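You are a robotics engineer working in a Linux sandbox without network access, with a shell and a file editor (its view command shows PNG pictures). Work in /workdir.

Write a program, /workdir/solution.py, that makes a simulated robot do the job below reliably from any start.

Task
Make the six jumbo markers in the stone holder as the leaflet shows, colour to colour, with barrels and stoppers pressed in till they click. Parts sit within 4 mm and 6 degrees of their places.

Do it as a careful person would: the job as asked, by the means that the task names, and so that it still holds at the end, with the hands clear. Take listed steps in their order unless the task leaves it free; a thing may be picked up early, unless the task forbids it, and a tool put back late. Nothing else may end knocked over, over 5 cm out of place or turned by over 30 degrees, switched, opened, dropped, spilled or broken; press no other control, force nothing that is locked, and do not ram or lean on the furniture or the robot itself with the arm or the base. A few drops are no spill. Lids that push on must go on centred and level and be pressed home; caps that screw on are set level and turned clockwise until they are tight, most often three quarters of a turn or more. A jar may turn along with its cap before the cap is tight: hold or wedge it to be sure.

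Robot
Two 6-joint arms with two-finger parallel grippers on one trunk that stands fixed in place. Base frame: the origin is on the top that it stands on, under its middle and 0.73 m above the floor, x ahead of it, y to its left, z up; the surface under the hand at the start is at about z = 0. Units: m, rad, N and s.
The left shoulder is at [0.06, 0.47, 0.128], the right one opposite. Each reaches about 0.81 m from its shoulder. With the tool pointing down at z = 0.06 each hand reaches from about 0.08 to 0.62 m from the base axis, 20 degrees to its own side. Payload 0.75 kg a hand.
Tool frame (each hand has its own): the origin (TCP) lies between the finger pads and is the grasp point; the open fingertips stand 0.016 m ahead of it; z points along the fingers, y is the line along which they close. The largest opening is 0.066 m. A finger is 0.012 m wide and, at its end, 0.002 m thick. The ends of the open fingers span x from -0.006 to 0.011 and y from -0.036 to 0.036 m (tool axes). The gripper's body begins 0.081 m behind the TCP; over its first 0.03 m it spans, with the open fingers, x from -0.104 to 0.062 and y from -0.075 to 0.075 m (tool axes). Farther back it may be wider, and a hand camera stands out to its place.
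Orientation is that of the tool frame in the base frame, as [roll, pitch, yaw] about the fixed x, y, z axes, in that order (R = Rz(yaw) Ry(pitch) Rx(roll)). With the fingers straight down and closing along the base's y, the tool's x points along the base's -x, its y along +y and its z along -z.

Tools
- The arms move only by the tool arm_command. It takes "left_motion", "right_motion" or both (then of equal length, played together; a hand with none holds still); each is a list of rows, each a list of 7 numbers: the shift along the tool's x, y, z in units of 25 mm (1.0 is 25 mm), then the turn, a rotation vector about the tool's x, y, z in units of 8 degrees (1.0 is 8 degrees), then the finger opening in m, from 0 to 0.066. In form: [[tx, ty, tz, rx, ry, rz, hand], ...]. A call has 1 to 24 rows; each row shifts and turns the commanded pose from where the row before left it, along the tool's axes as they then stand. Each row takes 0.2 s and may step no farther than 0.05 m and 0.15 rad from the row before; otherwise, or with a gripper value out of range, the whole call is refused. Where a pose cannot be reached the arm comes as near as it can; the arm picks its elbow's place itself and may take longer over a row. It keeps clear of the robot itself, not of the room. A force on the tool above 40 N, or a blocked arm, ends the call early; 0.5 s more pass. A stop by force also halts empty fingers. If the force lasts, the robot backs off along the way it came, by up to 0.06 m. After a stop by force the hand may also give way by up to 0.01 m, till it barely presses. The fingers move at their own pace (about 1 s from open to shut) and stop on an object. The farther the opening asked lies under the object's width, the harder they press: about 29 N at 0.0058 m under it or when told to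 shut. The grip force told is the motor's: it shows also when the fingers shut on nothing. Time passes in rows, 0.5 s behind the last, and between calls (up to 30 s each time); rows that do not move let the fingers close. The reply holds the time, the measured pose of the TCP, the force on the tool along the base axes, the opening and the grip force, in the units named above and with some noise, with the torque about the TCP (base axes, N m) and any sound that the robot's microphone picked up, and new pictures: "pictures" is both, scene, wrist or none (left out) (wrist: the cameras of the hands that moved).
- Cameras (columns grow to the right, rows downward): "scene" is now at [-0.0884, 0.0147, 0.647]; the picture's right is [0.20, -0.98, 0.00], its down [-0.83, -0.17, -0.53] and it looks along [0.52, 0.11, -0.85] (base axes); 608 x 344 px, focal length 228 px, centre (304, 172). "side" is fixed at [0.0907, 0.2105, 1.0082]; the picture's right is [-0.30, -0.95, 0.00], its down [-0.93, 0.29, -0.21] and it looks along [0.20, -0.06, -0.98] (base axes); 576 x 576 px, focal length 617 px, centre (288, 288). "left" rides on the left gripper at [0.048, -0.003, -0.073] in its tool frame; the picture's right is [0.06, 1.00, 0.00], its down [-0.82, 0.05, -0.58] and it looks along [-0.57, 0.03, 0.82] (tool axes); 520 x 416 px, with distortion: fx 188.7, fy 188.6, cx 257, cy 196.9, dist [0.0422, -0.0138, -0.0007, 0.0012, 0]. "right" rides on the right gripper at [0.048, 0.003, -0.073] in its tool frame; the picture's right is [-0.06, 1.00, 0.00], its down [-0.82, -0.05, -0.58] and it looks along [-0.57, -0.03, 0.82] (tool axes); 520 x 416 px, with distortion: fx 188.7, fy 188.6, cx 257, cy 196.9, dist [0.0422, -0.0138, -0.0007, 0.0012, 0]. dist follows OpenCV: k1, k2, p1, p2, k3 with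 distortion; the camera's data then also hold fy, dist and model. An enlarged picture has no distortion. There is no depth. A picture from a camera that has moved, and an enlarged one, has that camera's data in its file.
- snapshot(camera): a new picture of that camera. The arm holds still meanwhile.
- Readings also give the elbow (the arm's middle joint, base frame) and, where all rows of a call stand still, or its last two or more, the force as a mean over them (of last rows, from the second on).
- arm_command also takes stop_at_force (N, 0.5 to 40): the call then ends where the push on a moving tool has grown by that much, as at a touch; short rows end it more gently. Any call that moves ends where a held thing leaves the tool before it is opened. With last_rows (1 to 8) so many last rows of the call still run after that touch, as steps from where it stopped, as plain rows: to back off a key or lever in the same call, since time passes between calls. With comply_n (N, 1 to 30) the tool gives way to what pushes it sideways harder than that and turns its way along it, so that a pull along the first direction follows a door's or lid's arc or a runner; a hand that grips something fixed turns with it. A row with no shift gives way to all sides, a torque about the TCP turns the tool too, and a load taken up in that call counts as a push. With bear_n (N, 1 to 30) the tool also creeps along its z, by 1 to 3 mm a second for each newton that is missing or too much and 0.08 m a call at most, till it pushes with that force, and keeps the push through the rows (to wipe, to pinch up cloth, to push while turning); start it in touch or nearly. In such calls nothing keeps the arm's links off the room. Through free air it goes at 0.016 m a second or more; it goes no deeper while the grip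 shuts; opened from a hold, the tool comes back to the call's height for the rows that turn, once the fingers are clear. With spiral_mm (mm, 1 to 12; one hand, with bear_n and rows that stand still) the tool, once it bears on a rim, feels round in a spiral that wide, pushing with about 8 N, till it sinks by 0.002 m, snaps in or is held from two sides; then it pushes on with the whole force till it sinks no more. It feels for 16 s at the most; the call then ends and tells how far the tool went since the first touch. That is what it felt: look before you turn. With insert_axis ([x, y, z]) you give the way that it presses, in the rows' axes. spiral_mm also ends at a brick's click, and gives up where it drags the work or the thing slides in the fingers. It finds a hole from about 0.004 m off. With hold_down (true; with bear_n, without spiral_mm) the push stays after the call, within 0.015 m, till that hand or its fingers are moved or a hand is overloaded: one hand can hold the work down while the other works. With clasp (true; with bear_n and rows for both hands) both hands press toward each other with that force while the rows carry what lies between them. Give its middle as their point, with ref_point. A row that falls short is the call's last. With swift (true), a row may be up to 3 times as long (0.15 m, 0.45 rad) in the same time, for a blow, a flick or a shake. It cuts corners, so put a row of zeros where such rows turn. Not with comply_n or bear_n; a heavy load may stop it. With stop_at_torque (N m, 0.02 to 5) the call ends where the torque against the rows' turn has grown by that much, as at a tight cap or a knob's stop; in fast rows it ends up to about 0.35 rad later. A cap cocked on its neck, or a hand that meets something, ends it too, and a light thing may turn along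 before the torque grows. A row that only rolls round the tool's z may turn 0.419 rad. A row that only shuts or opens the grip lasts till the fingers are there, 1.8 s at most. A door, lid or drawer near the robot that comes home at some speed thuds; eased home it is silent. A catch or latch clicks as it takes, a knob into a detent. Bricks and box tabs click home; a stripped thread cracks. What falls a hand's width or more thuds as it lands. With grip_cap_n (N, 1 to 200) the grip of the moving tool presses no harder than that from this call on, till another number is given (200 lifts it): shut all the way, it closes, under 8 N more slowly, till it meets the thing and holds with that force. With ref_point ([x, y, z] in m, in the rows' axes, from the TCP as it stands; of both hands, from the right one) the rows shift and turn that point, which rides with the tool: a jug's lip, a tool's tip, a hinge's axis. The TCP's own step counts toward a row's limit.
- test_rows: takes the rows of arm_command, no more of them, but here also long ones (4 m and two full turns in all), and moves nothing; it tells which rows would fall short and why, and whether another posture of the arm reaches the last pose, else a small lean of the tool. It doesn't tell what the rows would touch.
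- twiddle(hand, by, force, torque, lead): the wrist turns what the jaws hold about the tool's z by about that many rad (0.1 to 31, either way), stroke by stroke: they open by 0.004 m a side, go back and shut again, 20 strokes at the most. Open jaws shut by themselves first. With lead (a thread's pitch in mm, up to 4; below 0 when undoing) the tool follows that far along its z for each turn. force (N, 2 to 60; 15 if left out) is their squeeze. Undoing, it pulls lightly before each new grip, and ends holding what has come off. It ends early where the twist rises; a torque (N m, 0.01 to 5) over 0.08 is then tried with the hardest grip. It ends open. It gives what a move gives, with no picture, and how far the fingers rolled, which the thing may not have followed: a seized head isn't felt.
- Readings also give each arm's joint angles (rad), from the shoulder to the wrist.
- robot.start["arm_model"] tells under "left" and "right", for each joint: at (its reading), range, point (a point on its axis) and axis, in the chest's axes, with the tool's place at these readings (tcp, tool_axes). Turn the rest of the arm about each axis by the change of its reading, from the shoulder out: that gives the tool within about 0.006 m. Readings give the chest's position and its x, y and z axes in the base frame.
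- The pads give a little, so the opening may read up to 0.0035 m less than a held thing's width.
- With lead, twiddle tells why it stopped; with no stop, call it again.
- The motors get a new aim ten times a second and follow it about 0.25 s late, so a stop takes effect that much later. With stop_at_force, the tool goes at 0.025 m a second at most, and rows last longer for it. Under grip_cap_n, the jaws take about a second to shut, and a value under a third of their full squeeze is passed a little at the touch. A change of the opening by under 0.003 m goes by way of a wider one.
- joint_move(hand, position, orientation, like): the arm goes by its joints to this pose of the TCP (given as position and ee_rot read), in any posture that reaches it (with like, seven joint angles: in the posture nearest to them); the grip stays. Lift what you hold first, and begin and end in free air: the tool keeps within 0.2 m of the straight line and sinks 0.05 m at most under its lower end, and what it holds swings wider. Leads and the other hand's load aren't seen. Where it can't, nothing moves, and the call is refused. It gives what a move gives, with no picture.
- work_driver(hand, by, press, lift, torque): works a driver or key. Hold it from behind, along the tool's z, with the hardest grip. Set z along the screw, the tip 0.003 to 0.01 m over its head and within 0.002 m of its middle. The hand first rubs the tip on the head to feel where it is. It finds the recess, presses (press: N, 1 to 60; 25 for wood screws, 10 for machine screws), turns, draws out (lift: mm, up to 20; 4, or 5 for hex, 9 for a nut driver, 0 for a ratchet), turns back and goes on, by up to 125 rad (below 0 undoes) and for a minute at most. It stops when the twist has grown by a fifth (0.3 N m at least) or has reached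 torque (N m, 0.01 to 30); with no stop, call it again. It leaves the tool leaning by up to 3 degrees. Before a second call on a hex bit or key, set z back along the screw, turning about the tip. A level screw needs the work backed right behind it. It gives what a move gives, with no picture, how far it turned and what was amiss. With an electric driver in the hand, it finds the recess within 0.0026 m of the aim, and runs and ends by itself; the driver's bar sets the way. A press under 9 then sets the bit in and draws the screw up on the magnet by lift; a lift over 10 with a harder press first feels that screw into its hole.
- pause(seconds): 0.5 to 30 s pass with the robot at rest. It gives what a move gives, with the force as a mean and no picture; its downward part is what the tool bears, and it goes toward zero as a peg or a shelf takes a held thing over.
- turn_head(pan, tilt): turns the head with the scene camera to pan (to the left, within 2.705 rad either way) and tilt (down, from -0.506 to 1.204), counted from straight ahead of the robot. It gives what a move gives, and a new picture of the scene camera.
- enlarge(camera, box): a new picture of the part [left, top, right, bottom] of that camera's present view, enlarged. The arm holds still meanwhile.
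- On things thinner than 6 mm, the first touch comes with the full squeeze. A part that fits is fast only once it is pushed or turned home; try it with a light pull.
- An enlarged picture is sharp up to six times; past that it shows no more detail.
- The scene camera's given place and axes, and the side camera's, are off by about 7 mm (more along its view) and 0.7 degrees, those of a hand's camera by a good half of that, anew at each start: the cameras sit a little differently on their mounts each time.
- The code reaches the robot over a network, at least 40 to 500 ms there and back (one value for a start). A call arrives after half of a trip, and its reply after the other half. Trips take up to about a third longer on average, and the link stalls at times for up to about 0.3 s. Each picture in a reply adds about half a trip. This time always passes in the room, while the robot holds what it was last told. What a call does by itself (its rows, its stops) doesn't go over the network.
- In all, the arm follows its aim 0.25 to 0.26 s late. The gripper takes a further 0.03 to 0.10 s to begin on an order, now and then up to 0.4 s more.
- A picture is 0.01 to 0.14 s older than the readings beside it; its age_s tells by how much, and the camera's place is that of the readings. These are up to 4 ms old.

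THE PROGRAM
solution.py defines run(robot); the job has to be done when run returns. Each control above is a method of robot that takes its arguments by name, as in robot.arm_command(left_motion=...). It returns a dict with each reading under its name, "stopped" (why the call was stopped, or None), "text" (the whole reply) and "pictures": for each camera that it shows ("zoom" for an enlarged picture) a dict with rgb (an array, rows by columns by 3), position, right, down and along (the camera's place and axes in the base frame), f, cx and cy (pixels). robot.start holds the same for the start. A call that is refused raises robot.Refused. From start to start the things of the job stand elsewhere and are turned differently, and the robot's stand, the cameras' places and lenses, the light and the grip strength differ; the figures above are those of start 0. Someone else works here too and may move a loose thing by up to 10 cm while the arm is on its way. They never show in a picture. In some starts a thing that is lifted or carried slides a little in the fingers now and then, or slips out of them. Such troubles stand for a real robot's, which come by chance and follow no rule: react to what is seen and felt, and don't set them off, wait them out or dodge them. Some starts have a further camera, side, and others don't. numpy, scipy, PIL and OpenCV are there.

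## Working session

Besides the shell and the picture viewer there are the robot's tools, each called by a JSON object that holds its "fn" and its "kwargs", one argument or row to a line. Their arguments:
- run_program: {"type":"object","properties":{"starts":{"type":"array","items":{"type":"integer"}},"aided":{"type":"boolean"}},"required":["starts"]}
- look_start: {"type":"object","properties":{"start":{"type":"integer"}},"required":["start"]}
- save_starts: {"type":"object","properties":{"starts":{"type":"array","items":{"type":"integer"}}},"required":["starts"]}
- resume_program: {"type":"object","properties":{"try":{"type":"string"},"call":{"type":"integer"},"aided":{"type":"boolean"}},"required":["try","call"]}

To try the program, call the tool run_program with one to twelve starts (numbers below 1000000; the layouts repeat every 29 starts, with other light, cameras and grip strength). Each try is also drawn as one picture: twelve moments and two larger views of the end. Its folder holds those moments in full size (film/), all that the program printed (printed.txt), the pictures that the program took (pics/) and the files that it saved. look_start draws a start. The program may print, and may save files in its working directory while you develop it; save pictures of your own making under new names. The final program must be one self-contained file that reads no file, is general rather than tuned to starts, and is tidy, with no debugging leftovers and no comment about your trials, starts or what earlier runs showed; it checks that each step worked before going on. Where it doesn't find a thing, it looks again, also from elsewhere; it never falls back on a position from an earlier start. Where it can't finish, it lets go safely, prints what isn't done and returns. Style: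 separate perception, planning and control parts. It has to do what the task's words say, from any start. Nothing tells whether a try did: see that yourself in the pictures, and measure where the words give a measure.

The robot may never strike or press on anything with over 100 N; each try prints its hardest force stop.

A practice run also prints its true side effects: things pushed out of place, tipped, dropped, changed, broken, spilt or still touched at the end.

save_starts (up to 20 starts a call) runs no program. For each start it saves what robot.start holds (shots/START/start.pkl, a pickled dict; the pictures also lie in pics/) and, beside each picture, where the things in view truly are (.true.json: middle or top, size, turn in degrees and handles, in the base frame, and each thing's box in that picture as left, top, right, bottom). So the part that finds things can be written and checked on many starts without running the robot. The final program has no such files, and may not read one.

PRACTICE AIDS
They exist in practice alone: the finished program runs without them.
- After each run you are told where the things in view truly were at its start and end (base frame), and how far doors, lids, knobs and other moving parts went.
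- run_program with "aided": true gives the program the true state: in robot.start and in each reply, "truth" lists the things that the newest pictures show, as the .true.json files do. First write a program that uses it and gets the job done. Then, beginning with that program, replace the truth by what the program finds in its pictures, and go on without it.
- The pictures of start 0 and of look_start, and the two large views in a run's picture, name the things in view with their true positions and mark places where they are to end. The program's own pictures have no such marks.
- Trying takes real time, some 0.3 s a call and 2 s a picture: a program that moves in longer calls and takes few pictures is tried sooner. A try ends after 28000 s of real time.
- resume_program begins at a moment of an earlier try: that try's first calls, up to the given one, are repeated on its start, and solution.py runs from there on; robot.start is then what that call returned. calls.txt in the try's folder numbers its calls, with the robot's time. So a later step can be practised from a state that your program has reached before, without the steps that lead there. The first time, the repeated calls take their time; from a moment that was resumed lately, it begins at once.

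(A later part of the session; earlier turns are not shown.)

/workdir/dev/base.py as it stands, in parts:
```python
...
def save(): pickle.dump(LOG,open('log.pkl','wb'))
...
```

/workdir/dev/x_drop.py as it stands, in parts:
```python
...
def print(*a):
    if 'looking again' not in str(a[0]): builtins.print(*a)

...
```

{"fn": "run_program", "kwargs": {
  "starts": [4007,4008,4009,4010,4011,4012,4013,4014,4015,4016,4017,4018]
}}

```text
start 4007: the program ran to its end; ended at 872 s after 871 calls; force stops 0; side effects: none; picture: runs/035_start4007/film.png
truly, at the start (base frame, m): stone marker holder middle [0.184, 0.129, 0.02], turned -44.0 degrees; red ink core middle [0.347, -0.153, 0.047], turned -90.0 degrees; orange ink core middle [0.395, -0.153, 0.047], turned -90.0 degrees; yellow ink core middle [0.347, -0.057, 0.047], turned -90.0 degrees; green ink core middle [0.395, -0.105, 0.047], turned -90.0 degrees; blue ink core middle [0.347, -0.105, 0.047], turned -90.0 degrees; purple ink core middle [0.395, -0.057, 0.047], turned -90.0 degrees; red marker barrel middle [0.364, 0.372, 0.071], turned -126.0 degrees; red end stopper middle [0.421, 0.032, 0.011], turned 36.0 degrees; orange marker barrel middle [0.353, 0.44, 0.071], turned -126.0 degrees; orange end stopper middle [0.372, 0.041, 0.011], turned 75.0 degrees; yellow marker barrel middle [0.335, 0.334, 0.071], turned -126.0 degrees; yellow end stopper middle [0.466, -0.167, 0.011], turned -137.0 degrees; green marker barrel middle [0.296, 0.362, 0.071], turned -126.0 degrees; green end stopper middle [0.309, -0.212, 0.011], turned -177.0 degrees; blue marker barrel middle [0.392, 0.411, 0.071], turned -126.0 degrees
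truly, at the end (base frame, m): stone marker holder middle [0.184, 0.129, 0.02], turned -44.0 degrees; red ink core middle [0.109, 0.201, 0.087], turned -144.0 degrees; orange ink core middle [0.139, 0.172, 0.087], turned -78.0 degrees; yellow ink core middle [0.169, 0.143, 0.087], turned -114.0 degrees; green ink core middle [0.198, 0.114, 0.087], turned -92.0 degrees; blue ink core middle [0.228, 0.084, 0.087], turned -79.0 degrees; purple ink core middle [0.259, 0.056, 0.087], turned -117.0 degrees; red marker barrel middle [0.109, 0.201, 0.075], turned -155.0 degrees; red end stopper middle [0.108, 0.201, 0.142], turned 1.0 degrees; orange marker barrel middle [0.139, 0.172, 0.075], turned 93.0 degrees; orange end stopper middle [0.139, 0.172, 0.142], turned 93.0 degrees; yellow marker barrel middle [0.169, 0.144, 0.075], turned 64.0 degrees; yellow end stopper middle [0.169, 0.144, 0.142], turned -142.0 degrees; green marker barrel middle [0.199, 0.114, 0.075], turned 83.0 degrees; green end stopper middle [0.199, 0.115, 0.142], turned 162.0 degrees; blue marker barrel middle [0.229, 0.085, 0.075], turned 76.0 degrees
the purple stopper is not where it was; looking again
All six markers are made.

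start 4008: the program ran to its end; ended at 984 s after 980 calls; force stops 0; side effects: none; picture: runs/035_start4008/film.png
truly, at the start (base frame, m): stone marker holder middle [0.285, 0.157, 0.02], turned -95.0 degrees; red ink core middle [0.347, -0.153, 0.047], turned -90.0 degrees; orange ink core middle [0.395, -0.153, 0.047], turned -90.0 degrees; yellow ink core middle [0.347, -0.057, 0.047], turned -90.0 degrees; green ink core middle [0.395, -0.105, 0.047], turned -90.0 degrees; blue ink core middle [0.347, -0.105, 0.047], turned -90.0 degrees; purple ink core middle [0.395, -0.057, 0.047], turned -90.0 degrees; red marker barrel middle [0.398, 0.437, 0.071], turned -96.0 degrees; red end stopper middle [0.189, -0.085, 0.011], turned 60.0 degrees; orange marker barrel middle [0.355, 0.489, 0.071], turned -96.0 degrees; orange end stopper middle [0.456, -0.117, 0.011], turned 135.0 degrees; yellow marker barrel middle [0.393, 0.389, 0.071], turned -96.0 degrees; yellow end stopper middle [0.183, 0.084, 0.011], turned -47.0 degrees; green marker barrel middle [0.345, 0.394, 0.071], turned -96.0 degrees; green end stopper middle [0.212, -0.217, 0.011], turned 57.0 degrees; blue marker barrel middle [0.403, 0.484, 0.071], turned -96.0 degrees
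truly, at the end (base frame, m): stone marker holder middle [0.285, 0.157, 0.02], turned -95.0 degrees; red ink core middle [0.295, 0.262, 0.087], turned -46.0 degrees; orange ink core middle [0.29, 0.219, 0.087], turned -52.0 degrees; yellow ink core middle [0.287, 0.178, 0.087], turned -64.0 degrees; green ink core middle [0.283, 0.136, 0.087], turned -134.0 degrees; blue ink core middle [0.281, 0.095, 0.087], turned -77.0 degrees; purple ink core middle [0.277, 0.051, 0.087], turned -74.0 degrees; red marker barrel middle [0.294, 0.262, 0.075], turned -122.0 degrees; red end stopper middle [0.295, 0.261, 0.142], turned 78.0 degrees; orange marker barrel middle [0.29, 0.22, 0.075], turned -45.0 degrees; orange end stopper middle [0.29, 0.22, 0.142], turned -164.0 degrees; yellow marker barrel middle [0.287, 0.178, 0.075], turned -45.0 degrees; yellow end stopper middle [0.287, 0.178, 0.142], turned -72.0 degrees; green marker barrel middle [0.284, 0.137, 0.075], turned -57.0 degrees; green end stopper middle [0.284, 0.137, 0.142], turned 137.0 degrees; blue marker barrel middle [0.28, 0.095, 0.075], turned -57.0 degrees
All six markers are made.

start 4009: the program ran to its end; ended at 1088 s after 916 calls; force stops 0; side effects: none; picture: runs/035_start4009/film.png
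truly, at the start (base frame, m): stone marker holder middle [0.168, 0.159, 0.02], turned -49.0 degrees; red ink core middle [0.349, -0.162, 0.047], turned -93.0 degrees; orange ink core middle [0.397, -0.165, 0.047], turned -93.0 degrees; yellow ink core middle [0.355, -0.066, 0.047], turned -93.0 degrees; green ink core middle [0.4, -0.117, 0.047], turned -93.0 degrees; blue ink core middle [0.352, -0.114, 0.047], turned -93.0 degrees; purple ink core middle [0.403, -0.069, 0.047], turned -93.0 degrees; red marker barrel middle [0.393, 0.322, 0.071], turned -82.0 degrees; red end stopper middle [0.23, -0.006, 0.011], turned 151.0 degrees; orange marker barrel middle [0.339, 0.362, 0.071], turned -82.0 degrees; orange end stopper middle [0.199, -0.15, 0.011], turned 6.0 degrees; yellow marker barrel middle [0.4, 0.274, 0.071], turned -82.0 degrees; yellow end stopper middle [0.334, -0.202, 0.011], turned -23.0 degrees; green marker barrel middle [0.353, 0.267, 0.071], turned -82.0 degrees; green end stopper middle [0.203, -0.072, 0.011], turned -56.0 degrees; blue marker barrel middle [0.386, 0.369, 0.071], turned -82.0 degrees
truly, at the end (base frame, m): stone marker holder middle [0.168, 0.159, 0.02], turned -49.0 degrees; red ink core middle [0.1, 0.239, 0.087], turned -60.0 degrees; orange ink core middle [0.128, 0.206, 0.087], turned -112.0 degrees; yellow ink core middle [0.155, 0.175, 0.087], turned -94.0 degrees; green ink core middle [0.181, 0.143, 0.087], turned -84.0 degrees; blue ink core middle [0.211, 0.111, 0.087], turned -98.0 degrees; purple ink core middle [0.236, 0.079, 0.087], turned -101.0 degrees; red marker barrel middle [0.1, 0.238, 0.075], turned -173.0 degrees; red end stopper middle [0.1, 0.238, 0.142], turned 56.0 degrees; orange marker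 barrel middle [0.127, 0.206, 0.075], turned 115.0 degrees; orange end stopper middle [0.127, 0.206, 0.142], turned 6.0 degrees; yellow marker barrel middle [0.154, 0.175, 0.075], turned -147.0 degrees; yellow end stopper middle [0.155, 0.175, 0.142], turned -23.0 degrees; green marker barrel middle [0.182, 0.143, 0.075], turned -86.0 degrees; green end stopper middle [0.181, 0.143, 0.142], turned -82.0 degrees; blue marker barrel middle [0.209, 0.111, 0.076], turned 114.0 degrees
the yellow stopper is not where it was; looking again
All six markers are made.

start 4010: the program ran to its end; ended at 1158 s after 942 calls; force stops 0; side effects: none; picture: runs/035_start4010/film.png
truly, at the start (base frame, m): stone marker holder middle [0.321, 0.02, 0.02], turned -78.0 degrees; red ink core middle [0.363, -0.304, 0.047], turned -85.0 degrees; orange ink core middle [0.411, -0.3, 0.047], turned -85.0 degrees; yellow ink core middle [0.355, -0.208, 0.047], turned -85.0 degrees; green ink core middle [0.407, -0.252, 0.047], turned -85.0 degrees; blue ink core middle [0.359, -0.256, 0.047], turned -85.0 degrees; purple ink core middle [0.403, -0.204, 0.047], turned -85.0 degrees; red marker barrel middle [0.313, 0.29, 0.071], turned -93.0 degrees; red end stopper middle [0.468, -0.326, 0.011], turned 118.0 degrees; orange marker barrel middle [0.267, 0.341, 0.071], turned -93.0 degrees; orange end stopper middle [0.202, 0.024, 0.011], turned 50.0 degrees; yellow marker barrel middle [0.31, 0.242, 0.071], turned -93.0 degrees; yellow end stopper middle [0.208, -0.29, 0.011], turned 111.0 degrees; green marker barrel middle [0.262, 0.245, 0.071], turned -93.0 degrees; green end stopper middle [0.212, -0.069, 0.011], turned 73.0 degrees; blue marker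 barrel middle [0.315, 0.338, 0.071], turned -93.0 degrees
truly, at the end (base frame, m): stone marker holder middle [0.321, 0.02, 0.02], turned -78.0 degrees; red ink core middle [0.299, 0.124, 0.087], turned -104.0 degrees; orange ink core middle [0.308, 0.082, 0.087], turned -85.0 degrees; yellow ink core middle [0.318, 0.042, 0.087], turned -36.0 degrees; green ink core middle [0.326, -0.001, 0.087], turned -116.0 degrees; blue ink core middle [0.334, -0.041, 0.087], turned -46.0 degrees; purple ink core middle [0.344, -0.083, 0.087], turned -44.0 degrees; red marker barrel middle [0.299, 0.123, 0.075], turned -155.0 degrees; red end stopper middle [0.299, 0.124, 0.142], turned 81.0 degrees; orange marker barrel middle [0.309, 0.082, 0.075], turned -16.0 degrees; orange end stopper middle [0.309, 0.082, 0.142], turned 76.0 degrees; yellow marker barrel middle [0.317, 0.041, 0.075], turned -171.0 degrees; yellow end stopper middle [0.318, 0.042, 0.142], turned 159.0 degrees; green marker barrel middle [0.326, -0.001, 0.075], turned -71.0 degrees; green end stopper middle [0.326, -0.001, 0.142], turned 76.0 degrees; blue marker barrel middle [0.335, -0.041, 0.075], turned -120.0 degrees
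All six markers are made.

start 4011: the program ran to its end; ended at 1219 s after 959 calls; force stops 0; side effects: none; picture: runs/035_start4011/film.png
truly, at the start (base frame, m): stone marker holder middle [0.283, 0.05, 0.02], turned -90.0 degrees; red ink core middle [0.284, -0.25, 0.047], turned -87.0 degrees; orange ink core middle [0.332, -0.248, 0.047], turned -87.0 degrees; yellow ink core middle [0.279, -0.154, 0.047], turned -87.0 degrees; green ink core middle [0.329, -0.2, 0.047], turned -87.0 degrees; blue ink core middle [0.281, -0.202, 0.047], turned -87.0 degrees; purple ink core middle [0.326, -0.152, 0.047], turned -87.0 degrees; red marker barrel middle [0.196, 0.308, 0.071], turned -127.0 degrees; red end stopper middle [0.208, -0.022, 0.011], turned -105.0 degrees; orange marker barrel middle [0.187, 0.375, 0.071], turned -127.0 degrees; orange end stopper middle [0.256, -0.313, 0.011], turned -33.0 degrees; yellow marker barrel middle [0.167, 0.27, 0.071], turned -127.0 degrees; yellow end stopper middle [0.347, -0.063, 0.011], turned -105.0 degrees; green marker barrel middle [0.129, 0.299, 0.071], turned -127.0 degrees; green end stopper middle [0.406, 0.03, 0.011], turned -19.0 degrees; blue marker barrel middle [0.225, 0.346, 0.071], turned -127.0 degrees
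truly, at the end (base frame, m): stone marker holder middle [0.283, 0.05, 0.02], turned -90.0 degrees; red ink core middle [0.284, 0.156, 0.087], turned -103.0 degrees; orange ink core middle [0.283, 0.113, 0.087], turned -22.0 degrees; yellow ink core middle [0.283, 0.071, 0.087], turned -26.0 degrees; green ink core middle [0.282, 0.028, 0.087], turned -116.0 degrees; blue ink core middle [0.282, -0.013, 0.087], turned -57.0 degrees; purple ink core middle [0.285, -0.054, 0.087], turned -52.0 degrees; red marker barrel middle [0.283, 0.155, 0.075], turned -146.0 degrees; red end stopper middle [0.284, 0.154, 0.142], turned -114.0 degrees; orange marker barrel middle [0.283, 0.113, 0.075], turned 18.0 degrees; orange end stopper middle [0.283, 0.114, 0.142], turned -74.0 degrees; yellow marker barrel middle [0.283, 0.071, 0.075], turned -144.0 degrees; yellow end stopper middle [0.283, 0.07, 0.142], turned 167.0 degrees; green marker barrel middle [0.283, 0.029, 0.075], turned -91.0 degrees; green end stopper middle [0.283, 0.028, 0.142], turned -75.0 degrees; blue marker barrel middle [0.283, -0.013, 0.075], turned -134.0 degrees
All six markers are made.

start 4012: the program ran to its end; ended at 803 s after 856 calls; force stops 0; side effects: none; picture: runs/035_start4012/film.png
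truly, at the start (base frame, m): stone marker holder middle [0.167, 0.11, 0.02], turned 108.0 degrees; red ink core middle [0.314, -0.205, 0.047], turned -84.0 degrees; orange ink core middle [0.361, -0.199, 0.047], turned -84.0 degrees; yellow ink core middle [0.303, -0.109, 0.047], turned -84.0 degrees; green ink core middle [0.356, -0.152, 0.047], turned -84.0 degrees; blue ink core middle [0.308, -0.157, 0.047], turned -84.0 degrees; purple ink core middle [0.351, -0.104, 0.047], turned -84.0 degrees; red marker barrel middle [0.357, 0.276, 0.071], turned -77.0 degrees; red end stopper middle [0.361, -0.29, 0.01], turned 5.0 degrees; orange marker barrel middle [0.299, 0.312, 0.071], turned -77.0 degrees; orange end stopper middle [0.28, 0.145, 0.011], turned -143.0 degrees; yellow marker barrel middle [0.367, 0.229, 0.071], turned -77.0 degrees; yellow end stopper middle [0.279, 0.107, 0.011], turned -17.0 degrees; green marker barrel middle [0.32, 0.218, 0.071], turned -77.0 degrees; green end stopper middle [0.466, -0.176, 0.011], turned 101.0 degrees; blue marker barrel middle [0.346, 0.323, 0.071], turned -77.0 degrees
truly, at the end (base frame, m): stone marker holder middle [0.167, 0.11, 0.02], turned 108.0 degrees; red ink core middle [0.2, 0.011, 0.087], turned -81.0 degrees; orange ink core middle [0.187, 0.05, 0.087], turned -17.0 degrees; yellow ink core middle [0.175, 0.089, 0.087], turned -79.0 degrees; green ink core middle [0.161, 0.13, 0.087], turned -95.0 degrees; blue ink core middle [0.148, 0.168, 0.087], turned -72.0 degrees; purple ink core middle [0.136, 0.209, 0.087], turned -80.0 degrees; red marker barrel middle [0.2, 0.011, 0.075], turned -76.0 degrees; red end stopper middle [0.2, 0.012, 0.142], turned -35.0 degrees; orange marker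 barrel middle [0.187, 0.05, 0.075], turned -113.0 degrees; orange end stopper middle [0.187, 0.049, 0.142], turned -131.0 degrees; yellow marker barrel middle [0.174, 0.09, 0.075], turned -140.0 degrees; yellow end stopper middle [0.174, 0.089, 0.142], turned -8.0 degrees; green marker barrel middle [0.161, 0.13, 0.075], turned -89.0 degrees; green end stopper middle [0.162, 0.131, 0.142], turned -170.0 degrees; blue marker barrel middle [0.148, 0.17, 0.075], turned -128.0 degrees
All six markers are made.

start 4013: the program ran to its end; ended at 973 s after 852 calls; force stops 0; side effects: none; picture: runs/035_start4013/film.png
truly, at the start (base frame, m): stone marker holder middle [0.239, 0.028, 0.02], turned -160.0 degrees; red ink core middle [0.347, -0.203, 0.047], turned -90.0 degrees; orange ink core middle [0.395, -0.203, 0.047], turned -90.0 degrees; yellow ink core middle [0.347, -0.107, 0.047], turned -90.0 degrees; green ink core middle [0.395, -0.155, 0.047], turned -90.0 degrees; blue ink core middle [0.347, -0.155, 0.047], turned -90.0 degrees; purple ink core middle [0.395, -0.107, 0.047], turned -90.0 degrees; red marker barrel middle [0.286, 0.346, 0.071], turned -105.0 degrees; red end stopper middle [0.395, -0.243, 0.011], turned 113.0 degrees; orange marker barrel middle [0.252, 0.404, 0.071], turned -105.0 degrees; orange end stopper middle [0.194, 0.139, 0.011], turned -165.0 degrees; yellow marker barrel middle [0.274, 0.299, 0.071], turned -105.0 degrees; yellow end stopper middle [0.416, -0.037, 0.011], turned -44.0 degrees; green marker barrel middle [0.228, 0.311, 0.071], turned -105.0 degrees; green end stopper middle [0.45, -0.174, 0.011], turned -41.0 degrees; blue marker barrel middle [0.298, 0.392, 0.071], turned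 -105.0 degrees
truly, at the end (base frame, m): stone marker holder middle [0.239, 0.028, 0.02], turned -159.0 degrees; red ink core middle [0.338, 0.066, 0.087], turned -44.0 degrees; orange ink core middle [0.297, 0.05, 0.087], turned -86.0 degrees; yellow ink core middle [0.26, 0.036, 0.087], turned -48.0 degrees; green ink core middle [0.22, 0.021, 0.087], turned -79.0 degrees; blue ink core middle [0.18, 0.007, 0.087], turned -36.0 degrees; purple ink core middle [0.141, -0.008, 0.087], turned -45.0 degrees; red marker barrel middle [0.338, 0.065, 0.075], turned -132.0 degrees; red end stopper middle [0.338, 0.065, 0.142], turned 79.0 degrees; orange marker barrel middle [0.298, 0.05, 0.075], turned -103.0 degrees; orange end stopper middle [0.298, 0.05, 0.142], turned -130.0 degrees; yellow marker barrel middle [0.259, 0.035, 0.075], turned -112.0 degrees; yellow end stopper middle [0.259, 0.035, 0.142], turned -40.0 degrees; green marker barrel middle [0.219, 0.021, 0.075], turned -117.0 degrees; green end stopper middle [0.219, 0.021, 0.142], turned 36.0 degrees; blue marker barrel middle [0.18, 0.006, 0.075], turned -113.0 degrees
All six markers are made.

start 4014: the program ran to its end; ended at 1063 s after 981 calls; force stops 0; side effects: none; picture: runs/035_start4014/film.png
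truly, at the start (base frame, m): stone marker holder middle [0.201, 0.151, 0.02], turned 180.0 degrees; red ink core middle [0.352, -0.142, 0.047], turned -91.0 degrees; orange ink core middle [0.4, -0.143, 0.047], turned -91.0 degrees; yellow ink core middle [0.354, -0.046, 0.047], turned -91.0 degrees; green ink core middle [0.401, -0.095, 0.047], turned -91.0 degrees; blue ink core middle [0.353, -0.094, 0.047], turned -91.0 degrees; purple ink core middle [0.402, -0.047, 0.047], turned -91.0 degrees; red marker barrel middle [0.382, 0.378, 0.071], turned -91.0 degrees; red end stopper middle [0.37, 0.093, 0.011], turned -49.0 degrees; orange marker barrel middle [0.335, 0.427, 0.071], turned -91.0 degrees; orange end stopper middle [0.472, -0.09, 0.011], turned -166.0 degrees; yellow marker barrel middle [0.381, 0.33, 0.071], turned -91.0 degrees; yellow end stopper middle [0.178, -0.155, 0.011], turned 162.0 degrees; green marker barrel middle [0.333, 0.331, 0.071], turned -91.0 degrees; green end stopper middle [0.201, -0.082, 0.011], turned 54.0 degrees; blue marker barrel middle [0.383, 0.426, 0.071], turned -91.0 degrees
truly, at the end (base frame, m): stone marker holder middle [0.201, 0.151, 0.02], turned 180.0 degrees; red ink core middle [0.306, 0.15, 0.087], turned -37.0 degrees; orange ink core middle [0.264, 0.151, 0.087], turned -118.0 degrees; yellow ink core middle [0.222, 0.15, 0.087], turned -90.0 degrees; green ink core middle [0.18, 0.152, 0.087], turned -111.0 degrees; blue ink core middle [0.138, 0.151, 0.087], turned -102.0 degrees; purple ink core middle [0.098, 0.151, 0.087], turned -147.0 degrees; red marker barrel middle [0.306, 0.15, 0.075], turned -141.0 degrees; red end stopper middle [0.306, 0.15, 0.142], turned 38.0 degrees; orange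 marker barrel middle [0.264, 0.151, 0.075], turned -117.0 degrees; orange end stopper middle [0.264, 0.151, 0.142], turned 165.0 degrees; yellow marker barrel middle [0.222, 0.15, 0.075], turned -129.0 degrees; yellow end stopper middle [0.223, 0.15, 0.142], turned -179.0 degrees; green marker barrel middle [0.18, 0.151, 0.075], turned -131.0 degrees; green end stopper middle [0.18, 0.152, 0.142], turned 22.0 degrees; blue marker barrel middle [0.138, 0.151, 0.075], turned -118.0 degrees
All six markers are made.

start 4015: the program ran to its end; ended at 871 s after 841 calls; force stops 0; side effects: none; picture: runs/035_start4015/film.png
truly, at the start (base frame, m): stone marker holder middle [0.195, 0.065, 0.02], turned 104.0 degrees; red ink core middle [0.288, -0.283, 0.047], turned -102.0 degrees; orange ink core middle [0.335, -0.292, 0.047], turned -102.0 degrees; yellow ink core middle [0.307, -0.189, 0.047], turned -102.0 degrees; green ink core middle [0.344, -0.245, 0.047], turned -102.0 degrees; blue ink core middle [0.297, -0.236, 0.047], turned -102.0 degrees; purple ink core middle [0.354, -0.198, 0.047], turned -102.0 degrees; red marker barrel middle [0.232, 0.32, 0.071], turned -116.0 degrees; red end stopper middle [0.367, 0.019, 0.011], turned 26.0 degrees; orange marker barrel middle [0.209, 0.384, 0.071], turned -116.0 degrees; orange end stopper middle [0.18, -0.301, 0.011], turned 138.0 degrees; yellow marker barrel middle [0.211, 0.277, 0.071], turned -116.0 degrees; yellow end stopper middle [0.464, -0.265, 0.011], turned -85.0 degrees; green marker barrel middle [0.168, 0.297, 0.071], turned -116.0 degrees; green end stopper middle [0.369, -0.025, 0.011], turned -57.0 degrees; blue marker barrel middle [0.252, 0.363, 0.071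], turned -116.0 degrees
truly, at the end (base frame, m): stone marker holder middle [0.195, 0.065, 0.02], turned 104.0 degrees; red ink core middle [0.219, -0.036, 0.087], turned -90.0 degrees; orange ink core middle [0.21, 0.004, 0.087], turned -84.0 degrees; yellow ink core middle [0.199, 0.044, 0.087], turned -110.0 degrees; green ink core middle [0.189, 0.086, 0.087], turned -74.0 degrees; blue ink core middle [0.181, 0.125, 0.087], turned -105.0 degrees; purple ink core middle [0.17, 0.167, 0.087], turned -104.0 degrees; red marker barrel middle [0.22, -0.037, 0.075], turned -154.0 degrees; red end stopper middle [0.22, -0.036, 0.142], turned 36.0 degrees; orange marker barrel middle [0.21, 0.004, 0.075], turned -116.0 degrees; orange end stopper middle [0.21, 0.004, 0.142], turned 158.0 degrees; yellow marker barrel middle [0.2, 0.044, 0.075], turned -142.0 degrees; yellow end stopper middle [0.2, 0.044, 0.142], turned -51.0 degrees; green marker barrel middle [0.19, 0.085, 0.075], turned -89.0 degrees; green end stopper middle [0.19, 0.085, 0.142], turned -75.0 degrees; blue marker barrel middle [0.18, 0.126, 0.075], turned -153.0 degrees
All six markers are made.

start 4016: the program ran to its end; ended at 961 s after 918 calls; force stops 0; side effects: none; picture: runs/035_start4016/film.png
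truly, at the start (base frame, m): stone marker holder middle [0.168, 0.178, 0.02], turned 144.0 degrees; red ink core middle [0.316, -0.162, 0.047], turned -89.0 degrees; orange ink core middle [0.364, -0.161, 0.047], turned -89.0 degrees; yellow ink core middle [0.314, -0.066, 0.047], turned -89.0 degrees; green ink core middle [0.363, -0.113, 0.047], turned -89.0 degrees; blue ink core middle [0.315, -0.114, 0.047], turned -89.0 degrees; purple ink core middle [0.362, -0.065, 0.047], turned -89.0 degrees; red marker barrel middle [0.348, 0.384, 0.071], turned -107.0 degrees; red end stopper middle [0.44, -0.109, 0.011], turned -57.0 degrees; orange marker barrel middle [0.316, 0.444, 0.071], turned -107.0 degrees; orange end stopper middle [0.354, -0.246, 0.01], turned -1.0 degrees; yellow marker barrel middle [0.334, 0.338, 0.071], turned -107.0 degrees; yellow end stopper middle [0.429, 0.1, 0.011], turned 43.0 degrees; green marker barrel middle [0.288, 0.352, 0.071], turned -107.0 degrees; green end stopper middle [0.194, 0.021, 0.011], turned -26.0 degrees; blue marker barrel middle [0.362, 0.43, 0.071], turned -107.0 degrees
truly, at the end (base frame, m): stone marker holder middle [0.168, 0.178, 0.02], turned 144.0 degrees; red ink core middle [0.253, 0.115, 0.087], turned -111.0 degrees; orange ink core middle [0.219, 0.14, 0.087], turned -107.0 degrees; yellow ink core middle [0.184, 0.165, 0.087], turned -83.0 degrees; green ink core middle [0.151, 0.191, 0.087], turned -77.0 degrees; blue ink core middle [0.117, 0.214, 0.087], turned -104.0 degrees; purple ink core middle [0.082, 0.237, 0.087], turned -140.0 degrees; red marker barrel middle [0.253, 0.116, 0.075], turned -128.0 degrees; red end stopper middle [0.253, 0.116, 0.142], turned 2.0 degrees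; orange marker barrel middle [0.219, 0.141, 0.075], turned -145.0 degrees; orange end stopper middle [0.219, 0.141, 0.142], turned -96.0 degrees; yellow marker barrel middle [0.185, 0.165, 0.075], turned -141.0 degrees; yellow end stopper middle [0.185, 0.165, 0.142], turned 39.0 degrees; green marker barrel middle [0.151, 0.19, 0.075], turned -170.0 degrees; green end stopper middle [0.151, 0.19, 0.142], turned -9.0 degrees; blue marker barrel middle [0.117, 0.214, 0.075], turned -180.0 degrees
All six markers are made.

start 4017: the program ran to its end; ended at 1186 s after 984 calls; force stops 0; side effects: none; picture: runs/035_start4017/film.png
truly, at the start (base frame, m): stone marker holder middle [0.204, 0.175, 0.02], turned -49.0 degrees; red ink core middle [0.347, -0.153, 0.047], turned -90.0 degrees; orange ink core middle [0.395, -0.153, 0.047], turned -90.0 degrees; yellow ink core middle [0.347, -0.057, 0.047], turned -90.0 degrees; green ink core middle [0.395, -0.105, 0.047], turned -90.0 degrees; blue ink core middle [0.347, -0.105, 0.047], turned -90.0 degrees; purple ink core middle [0.395, -0.057, 0.047], turned -90.0 degrees; red marker barrel middle [0.381, 0.43, 0.071], turned -64.0 degrees; red end stopper middle [0.424, 0.06, 0.011], turned 32.0 degrees; orange marker barrel middle [0.317, 0.452, 0.071], turned -64.0 degrees; orange end stopper middle [0.389, 0.242, 0.011], turned 166.0 degrees; yellow marker barrel middle [0.402, 0.387, 0.071], turned -64.0 degrees; yellow end stopper middle [0.156, -0.157, 0.011], turned -19.0 degrees; green marker barrel middle [0.359, 0.366, 0.071], turned -64.0 degrees; green end stopper middle [0.417, -0.199, 0.011], turned 52.0 degrees; blue marker barrel middle [0.36, 0.473, 0.071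], turned -64.0 degrees
truly, at the end (base frame, m): stone marker holder middle [0.204, 0.175, 0.02], turned -49.0 degrees; red ink core middle [0.136, 0.254, 0.087], turned -109.0 degrees; orange ink core middle [0.164, 0.223, 0.087], turned -124.0 degrees; yellow ink core middle [0.19, 0.191, 0.087], turned -84.0 degrees; green ink core middle [0.218, 0.16, 0.087], turned -107.0 degrees; blue ink core middle [0.245, 0.128, 0.087], turned -82.0 degrees; purple ink core middle [0.273, 0.095, 0.087], turned -80.0 degrees; red marker barrel middle [0.135, 0.255, 0.075], turned -152.0 degrees; red end stopper middle [0.135, 0.254, 0.142], turned 20.0 degrees; orange marker barrel middle [0.163, 0.223, 0.075], turned 126.0 degrees; orange end stopper middle [0.163, 0.222, 0.142], turned 142.0 degrees; yellow marker barrel middle [0.19, 0.191, 0.075], turned 110.0 degrees; yellow end stopper middle [0.19, 0.191, 0.142], turned 9.0 degrees; green marker barrel middle [0.218, 0.159, 0.075], turned 164.0 degrees; green end stopper middle [0.219, 0.159, 0.142], turned 16.0 degrees; blue marker barrel middle [0.245, 0.127, 0.075], turned 104.0 degrees
All six markers are made.

start 4018: the program ran to its end; ended at 1137 s after 945 calls; force stops 0; side effects: none; picture: runs/035_start4018/film.png
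truly, at the start (base frame, m): stone marker holder middle [0.219, 0.117, 0.02], turned -12.0 degrees; red ink core middle [0.347, -0.153, 0.047], turned -90.0 degrees; orange ink core middle [0.395, -0.153, 0.047], turned -90.0 degrees; yellow ink core middle [0.347, -0.057, 0.047], turned -90.0 degrees; green ink core middle [0.395, -0.105, 0.047], turned -90.0 degrees; blue ink core middle [0.347, -0.105, 0.047], turned -90.0 degrees; purple ink core middle [0.395, -0.057, 0.047], turned -90.0 degrees; red marker barrel middle [0.333, 0.433, 0.071], turned -64.0 degrees; red end stopper middle [0.48, -0.104, 0.011], turned -137.0 degrees; orange marker barrel middle [0.269, 0.455, 0.071], turned -64.0 degrees; orange end stopper middle [0.266, -0.206, 0.011], turned 37.0 degrees; yellow marker barrel middle [0.354, 0.39, 0.071], turned -64.0 degrees; yellow end stopper middle [0.157, 0.016, 0.011], turned 163.0 degrees; green marker barrel middle [0.312, 0.369, 0.071], turned -64.0 degrees; green end stopper middle [0.305, -0.007, 0.011], turned 149.0 degrees; blue marker barrel middle [0.312, 0.476, 0.071], turned -64.0 degrees
truly, at the end (base frame, m): stone marker holder middle [0.219, 0.117, 0.02], turned -12.0 degrees; red ink core middle [0.117, 0.14, 0.087], turned -1.0 degrees; orange ink core middle [0.157, 0.131, 0.087], turned -3.0 degrees; yellow ink core middle [0.198, 0.121, 0.087], turned -91.0 degrees; green ink core middle [0.239, 0.113, 0.087], turned -90.0 degrees; blue ink core middle [0.282, 0.103, 0.087], turned -93.0 degrees; purple ink core middle [0.322, 0.096, 0.087], turned -79.0 degrees; red marker barrel middle [0.116, 0.139, 0.075], turned -174.0 degrees; red end stopper middle [0.116, 0.139, 0.142], turned -56.0 degrees; orange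 marker barrel middle [0.157, 0.131, 0.075], turned 165.0 degrees; orange end stopper middle [0.157, 0.131, 0.142], turned 13.0 degrees; yellow marker barrel middle [0.198, 0.121, 0.075], turned 138.0 degrees; yellow end stopper middle [0.198, 0.121, 0.142], turned -176.0 degrees; green marker barrel middle [0.24, 0.113, 0.075], turned -168.0 degrees; green end stopper middle [0.24, 0.113, 0.142], turned -177.0 degrees; blue marker barrel middle [0.281, 0.104, 0.075], turned 139.0 degrees
All six markers are made.
```

```bash
cd /workdir; cat > dev/ends.py <<'E'
import glob,os,sys,cv2,numpy as np
from PIL import Image
ims=[]
for d in sorted(glob.glob(f'/workdir/runs/{sys.argv[1]}_*')):
    f=sorted(glob.glob(d+'/pics/*_zoom.png'),key=lambda f:int(os.path.basename(f).split('_')[0]))[-1]
    im=np.array(Image.open(f).convert('RGB').resize((480,384)))
    cv2.putText(im,os.path.basename(d),(5,375),0,0.6,(255,255,0),1); ims.append(im)
while len(ims)%4: ims.append(0*ims[0])
Image.fromarray(np.vstack([np.hstack(ims[i:i+4]) for i in range(0,len(ims),4)])).save(f'/tmp/ends{sys.argv[1]}.png')
E
python3 dev/ends.py 035; ls runs/035_start4007
```

```text
calls.txt
film
film.png
pics
printed.txt
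solution.py
```

View /tmp/ends035.png

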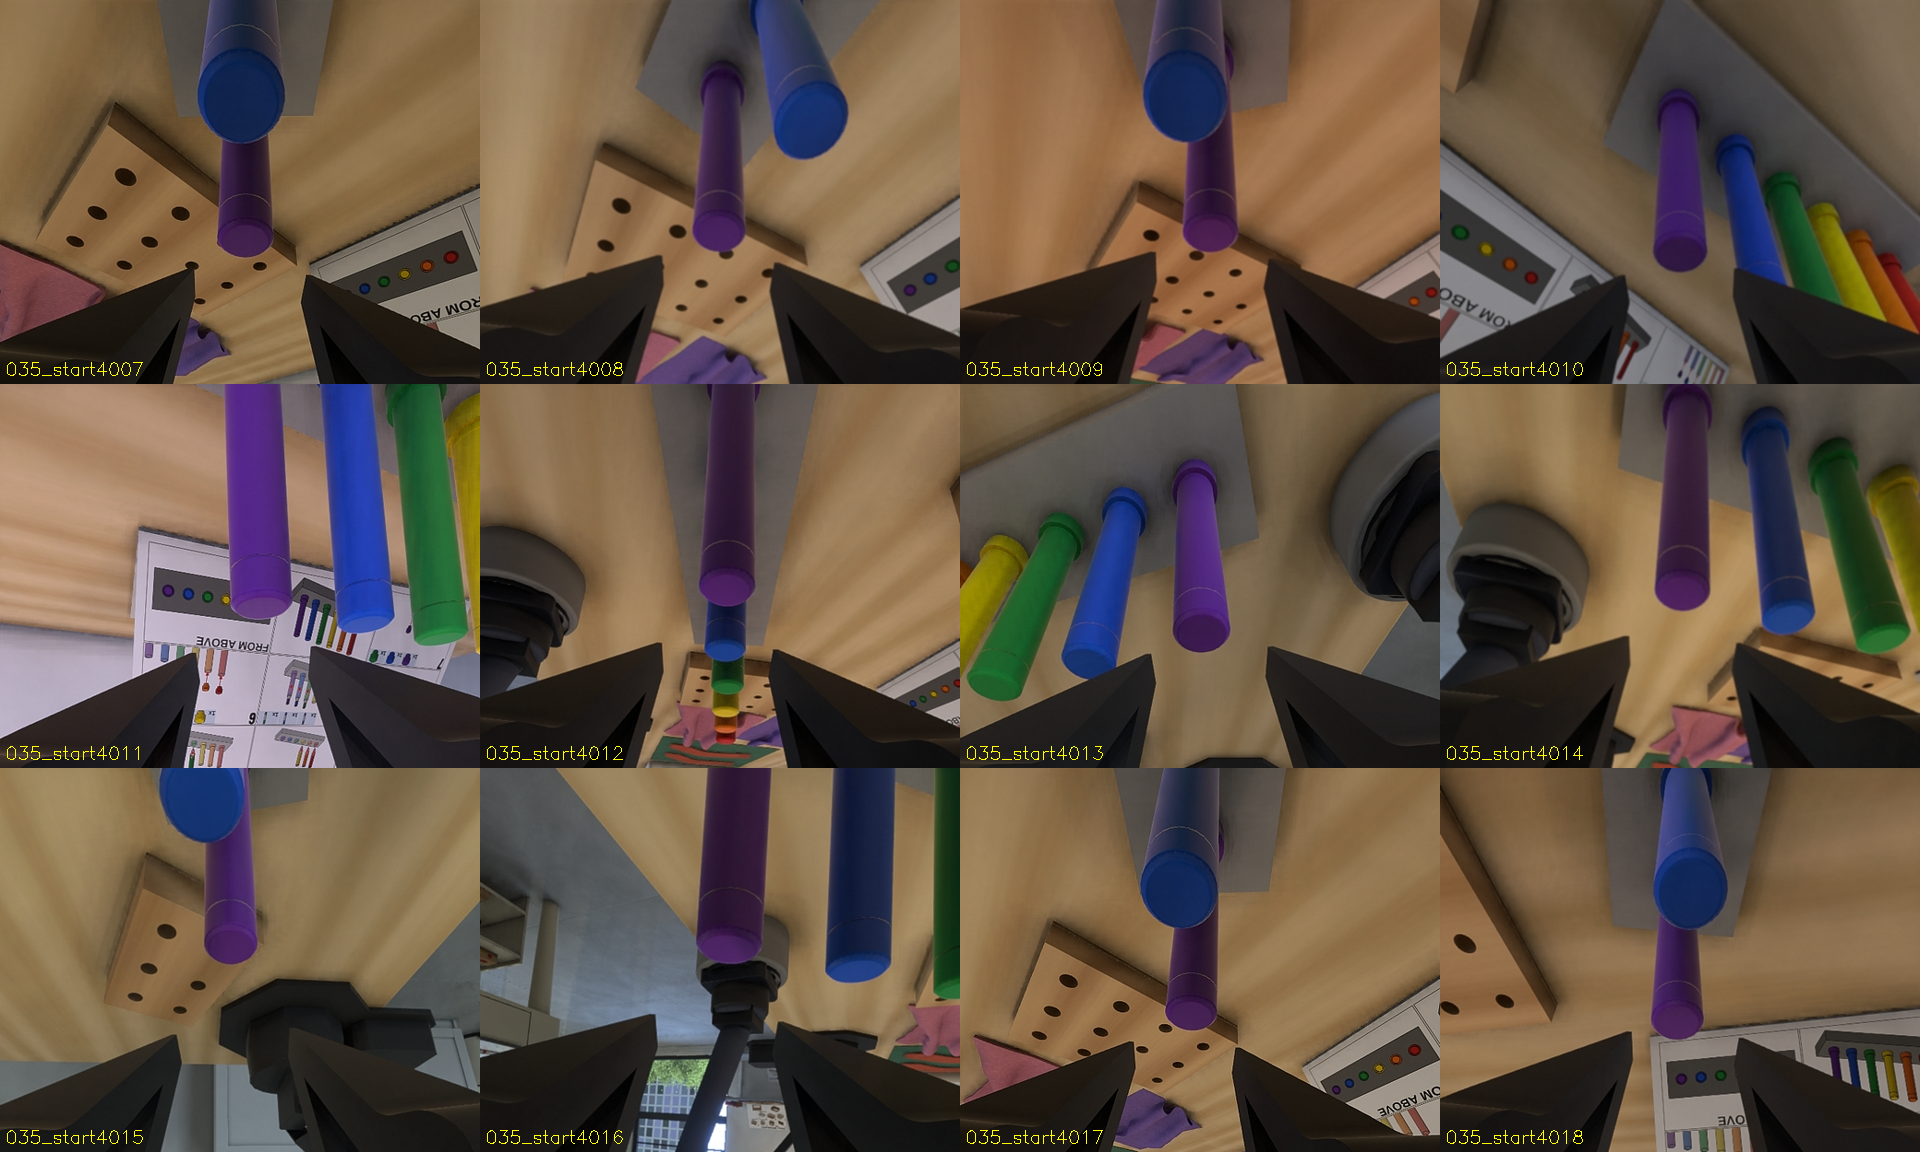

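```bash
cd /workdir && cat > dev/before_survey.py <<'E'
import glob,os,sys,cv2,numpy as np
from PIL import Image
rows=[]
for run in sys.argv[1:]:
    d='/workdir/runs/'+run
    L=[l.split() for l in open(d+'/calls.txt')]
    en=[int(l[0]) for l in L if l[-1]=='enlarge']; th=[int(l[0]) for l in L if l[-1]=='turn_head']; print(run,th)
    fs=sorted(glob.glob(d+'/pics/*_zoom.png'),key=lambda f:int(os.path.basename(f).split('_')[0]))[-len(en):]
    k=sum(c<th[-1] for c in en); ims=[]
    for i in (k-3,k-2,k-1,k+4):
        im=np.array(Image.open(fs[i]).convert('RGB').resize((480,384))); cv2.putText(im,f'{run} #{en[i]}',(5,375),0,0.6,(255,255,0),1); ims.append(im)
    rows.append(np.hstack(ims))
Image.fromarray(np.vstack(rows)).save('/tmp/bs.png')
E
python3 dev/before_survey.py 035_start4007 035_start4009; grep -c turn_head runs/035_*/calls.txt | tr '\n' ' '
```

```text
035_start4007 [7, 310, 596, 821]
035_start4009 [7, 305, 636, 737]
runs/035_start4007/calls.txt:4 runs/035_start4008/calls.txt:3 runs/035_start4009/calls.txt:4 runs/035_start4010/calls.txt:3 runs/035_start4011/calls.txt:3 runs/035_start4012/calls.txt:3 runs/035_start4013/calls.txt:3 runs/035_start4014/calls.txt:3 runs/035_start4015/calls.txt:3 runs/035_start4016/calls.txt:3 runs/035_start4017/calls.txt:3 runs/035_start4018/calls.txt:3 
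```

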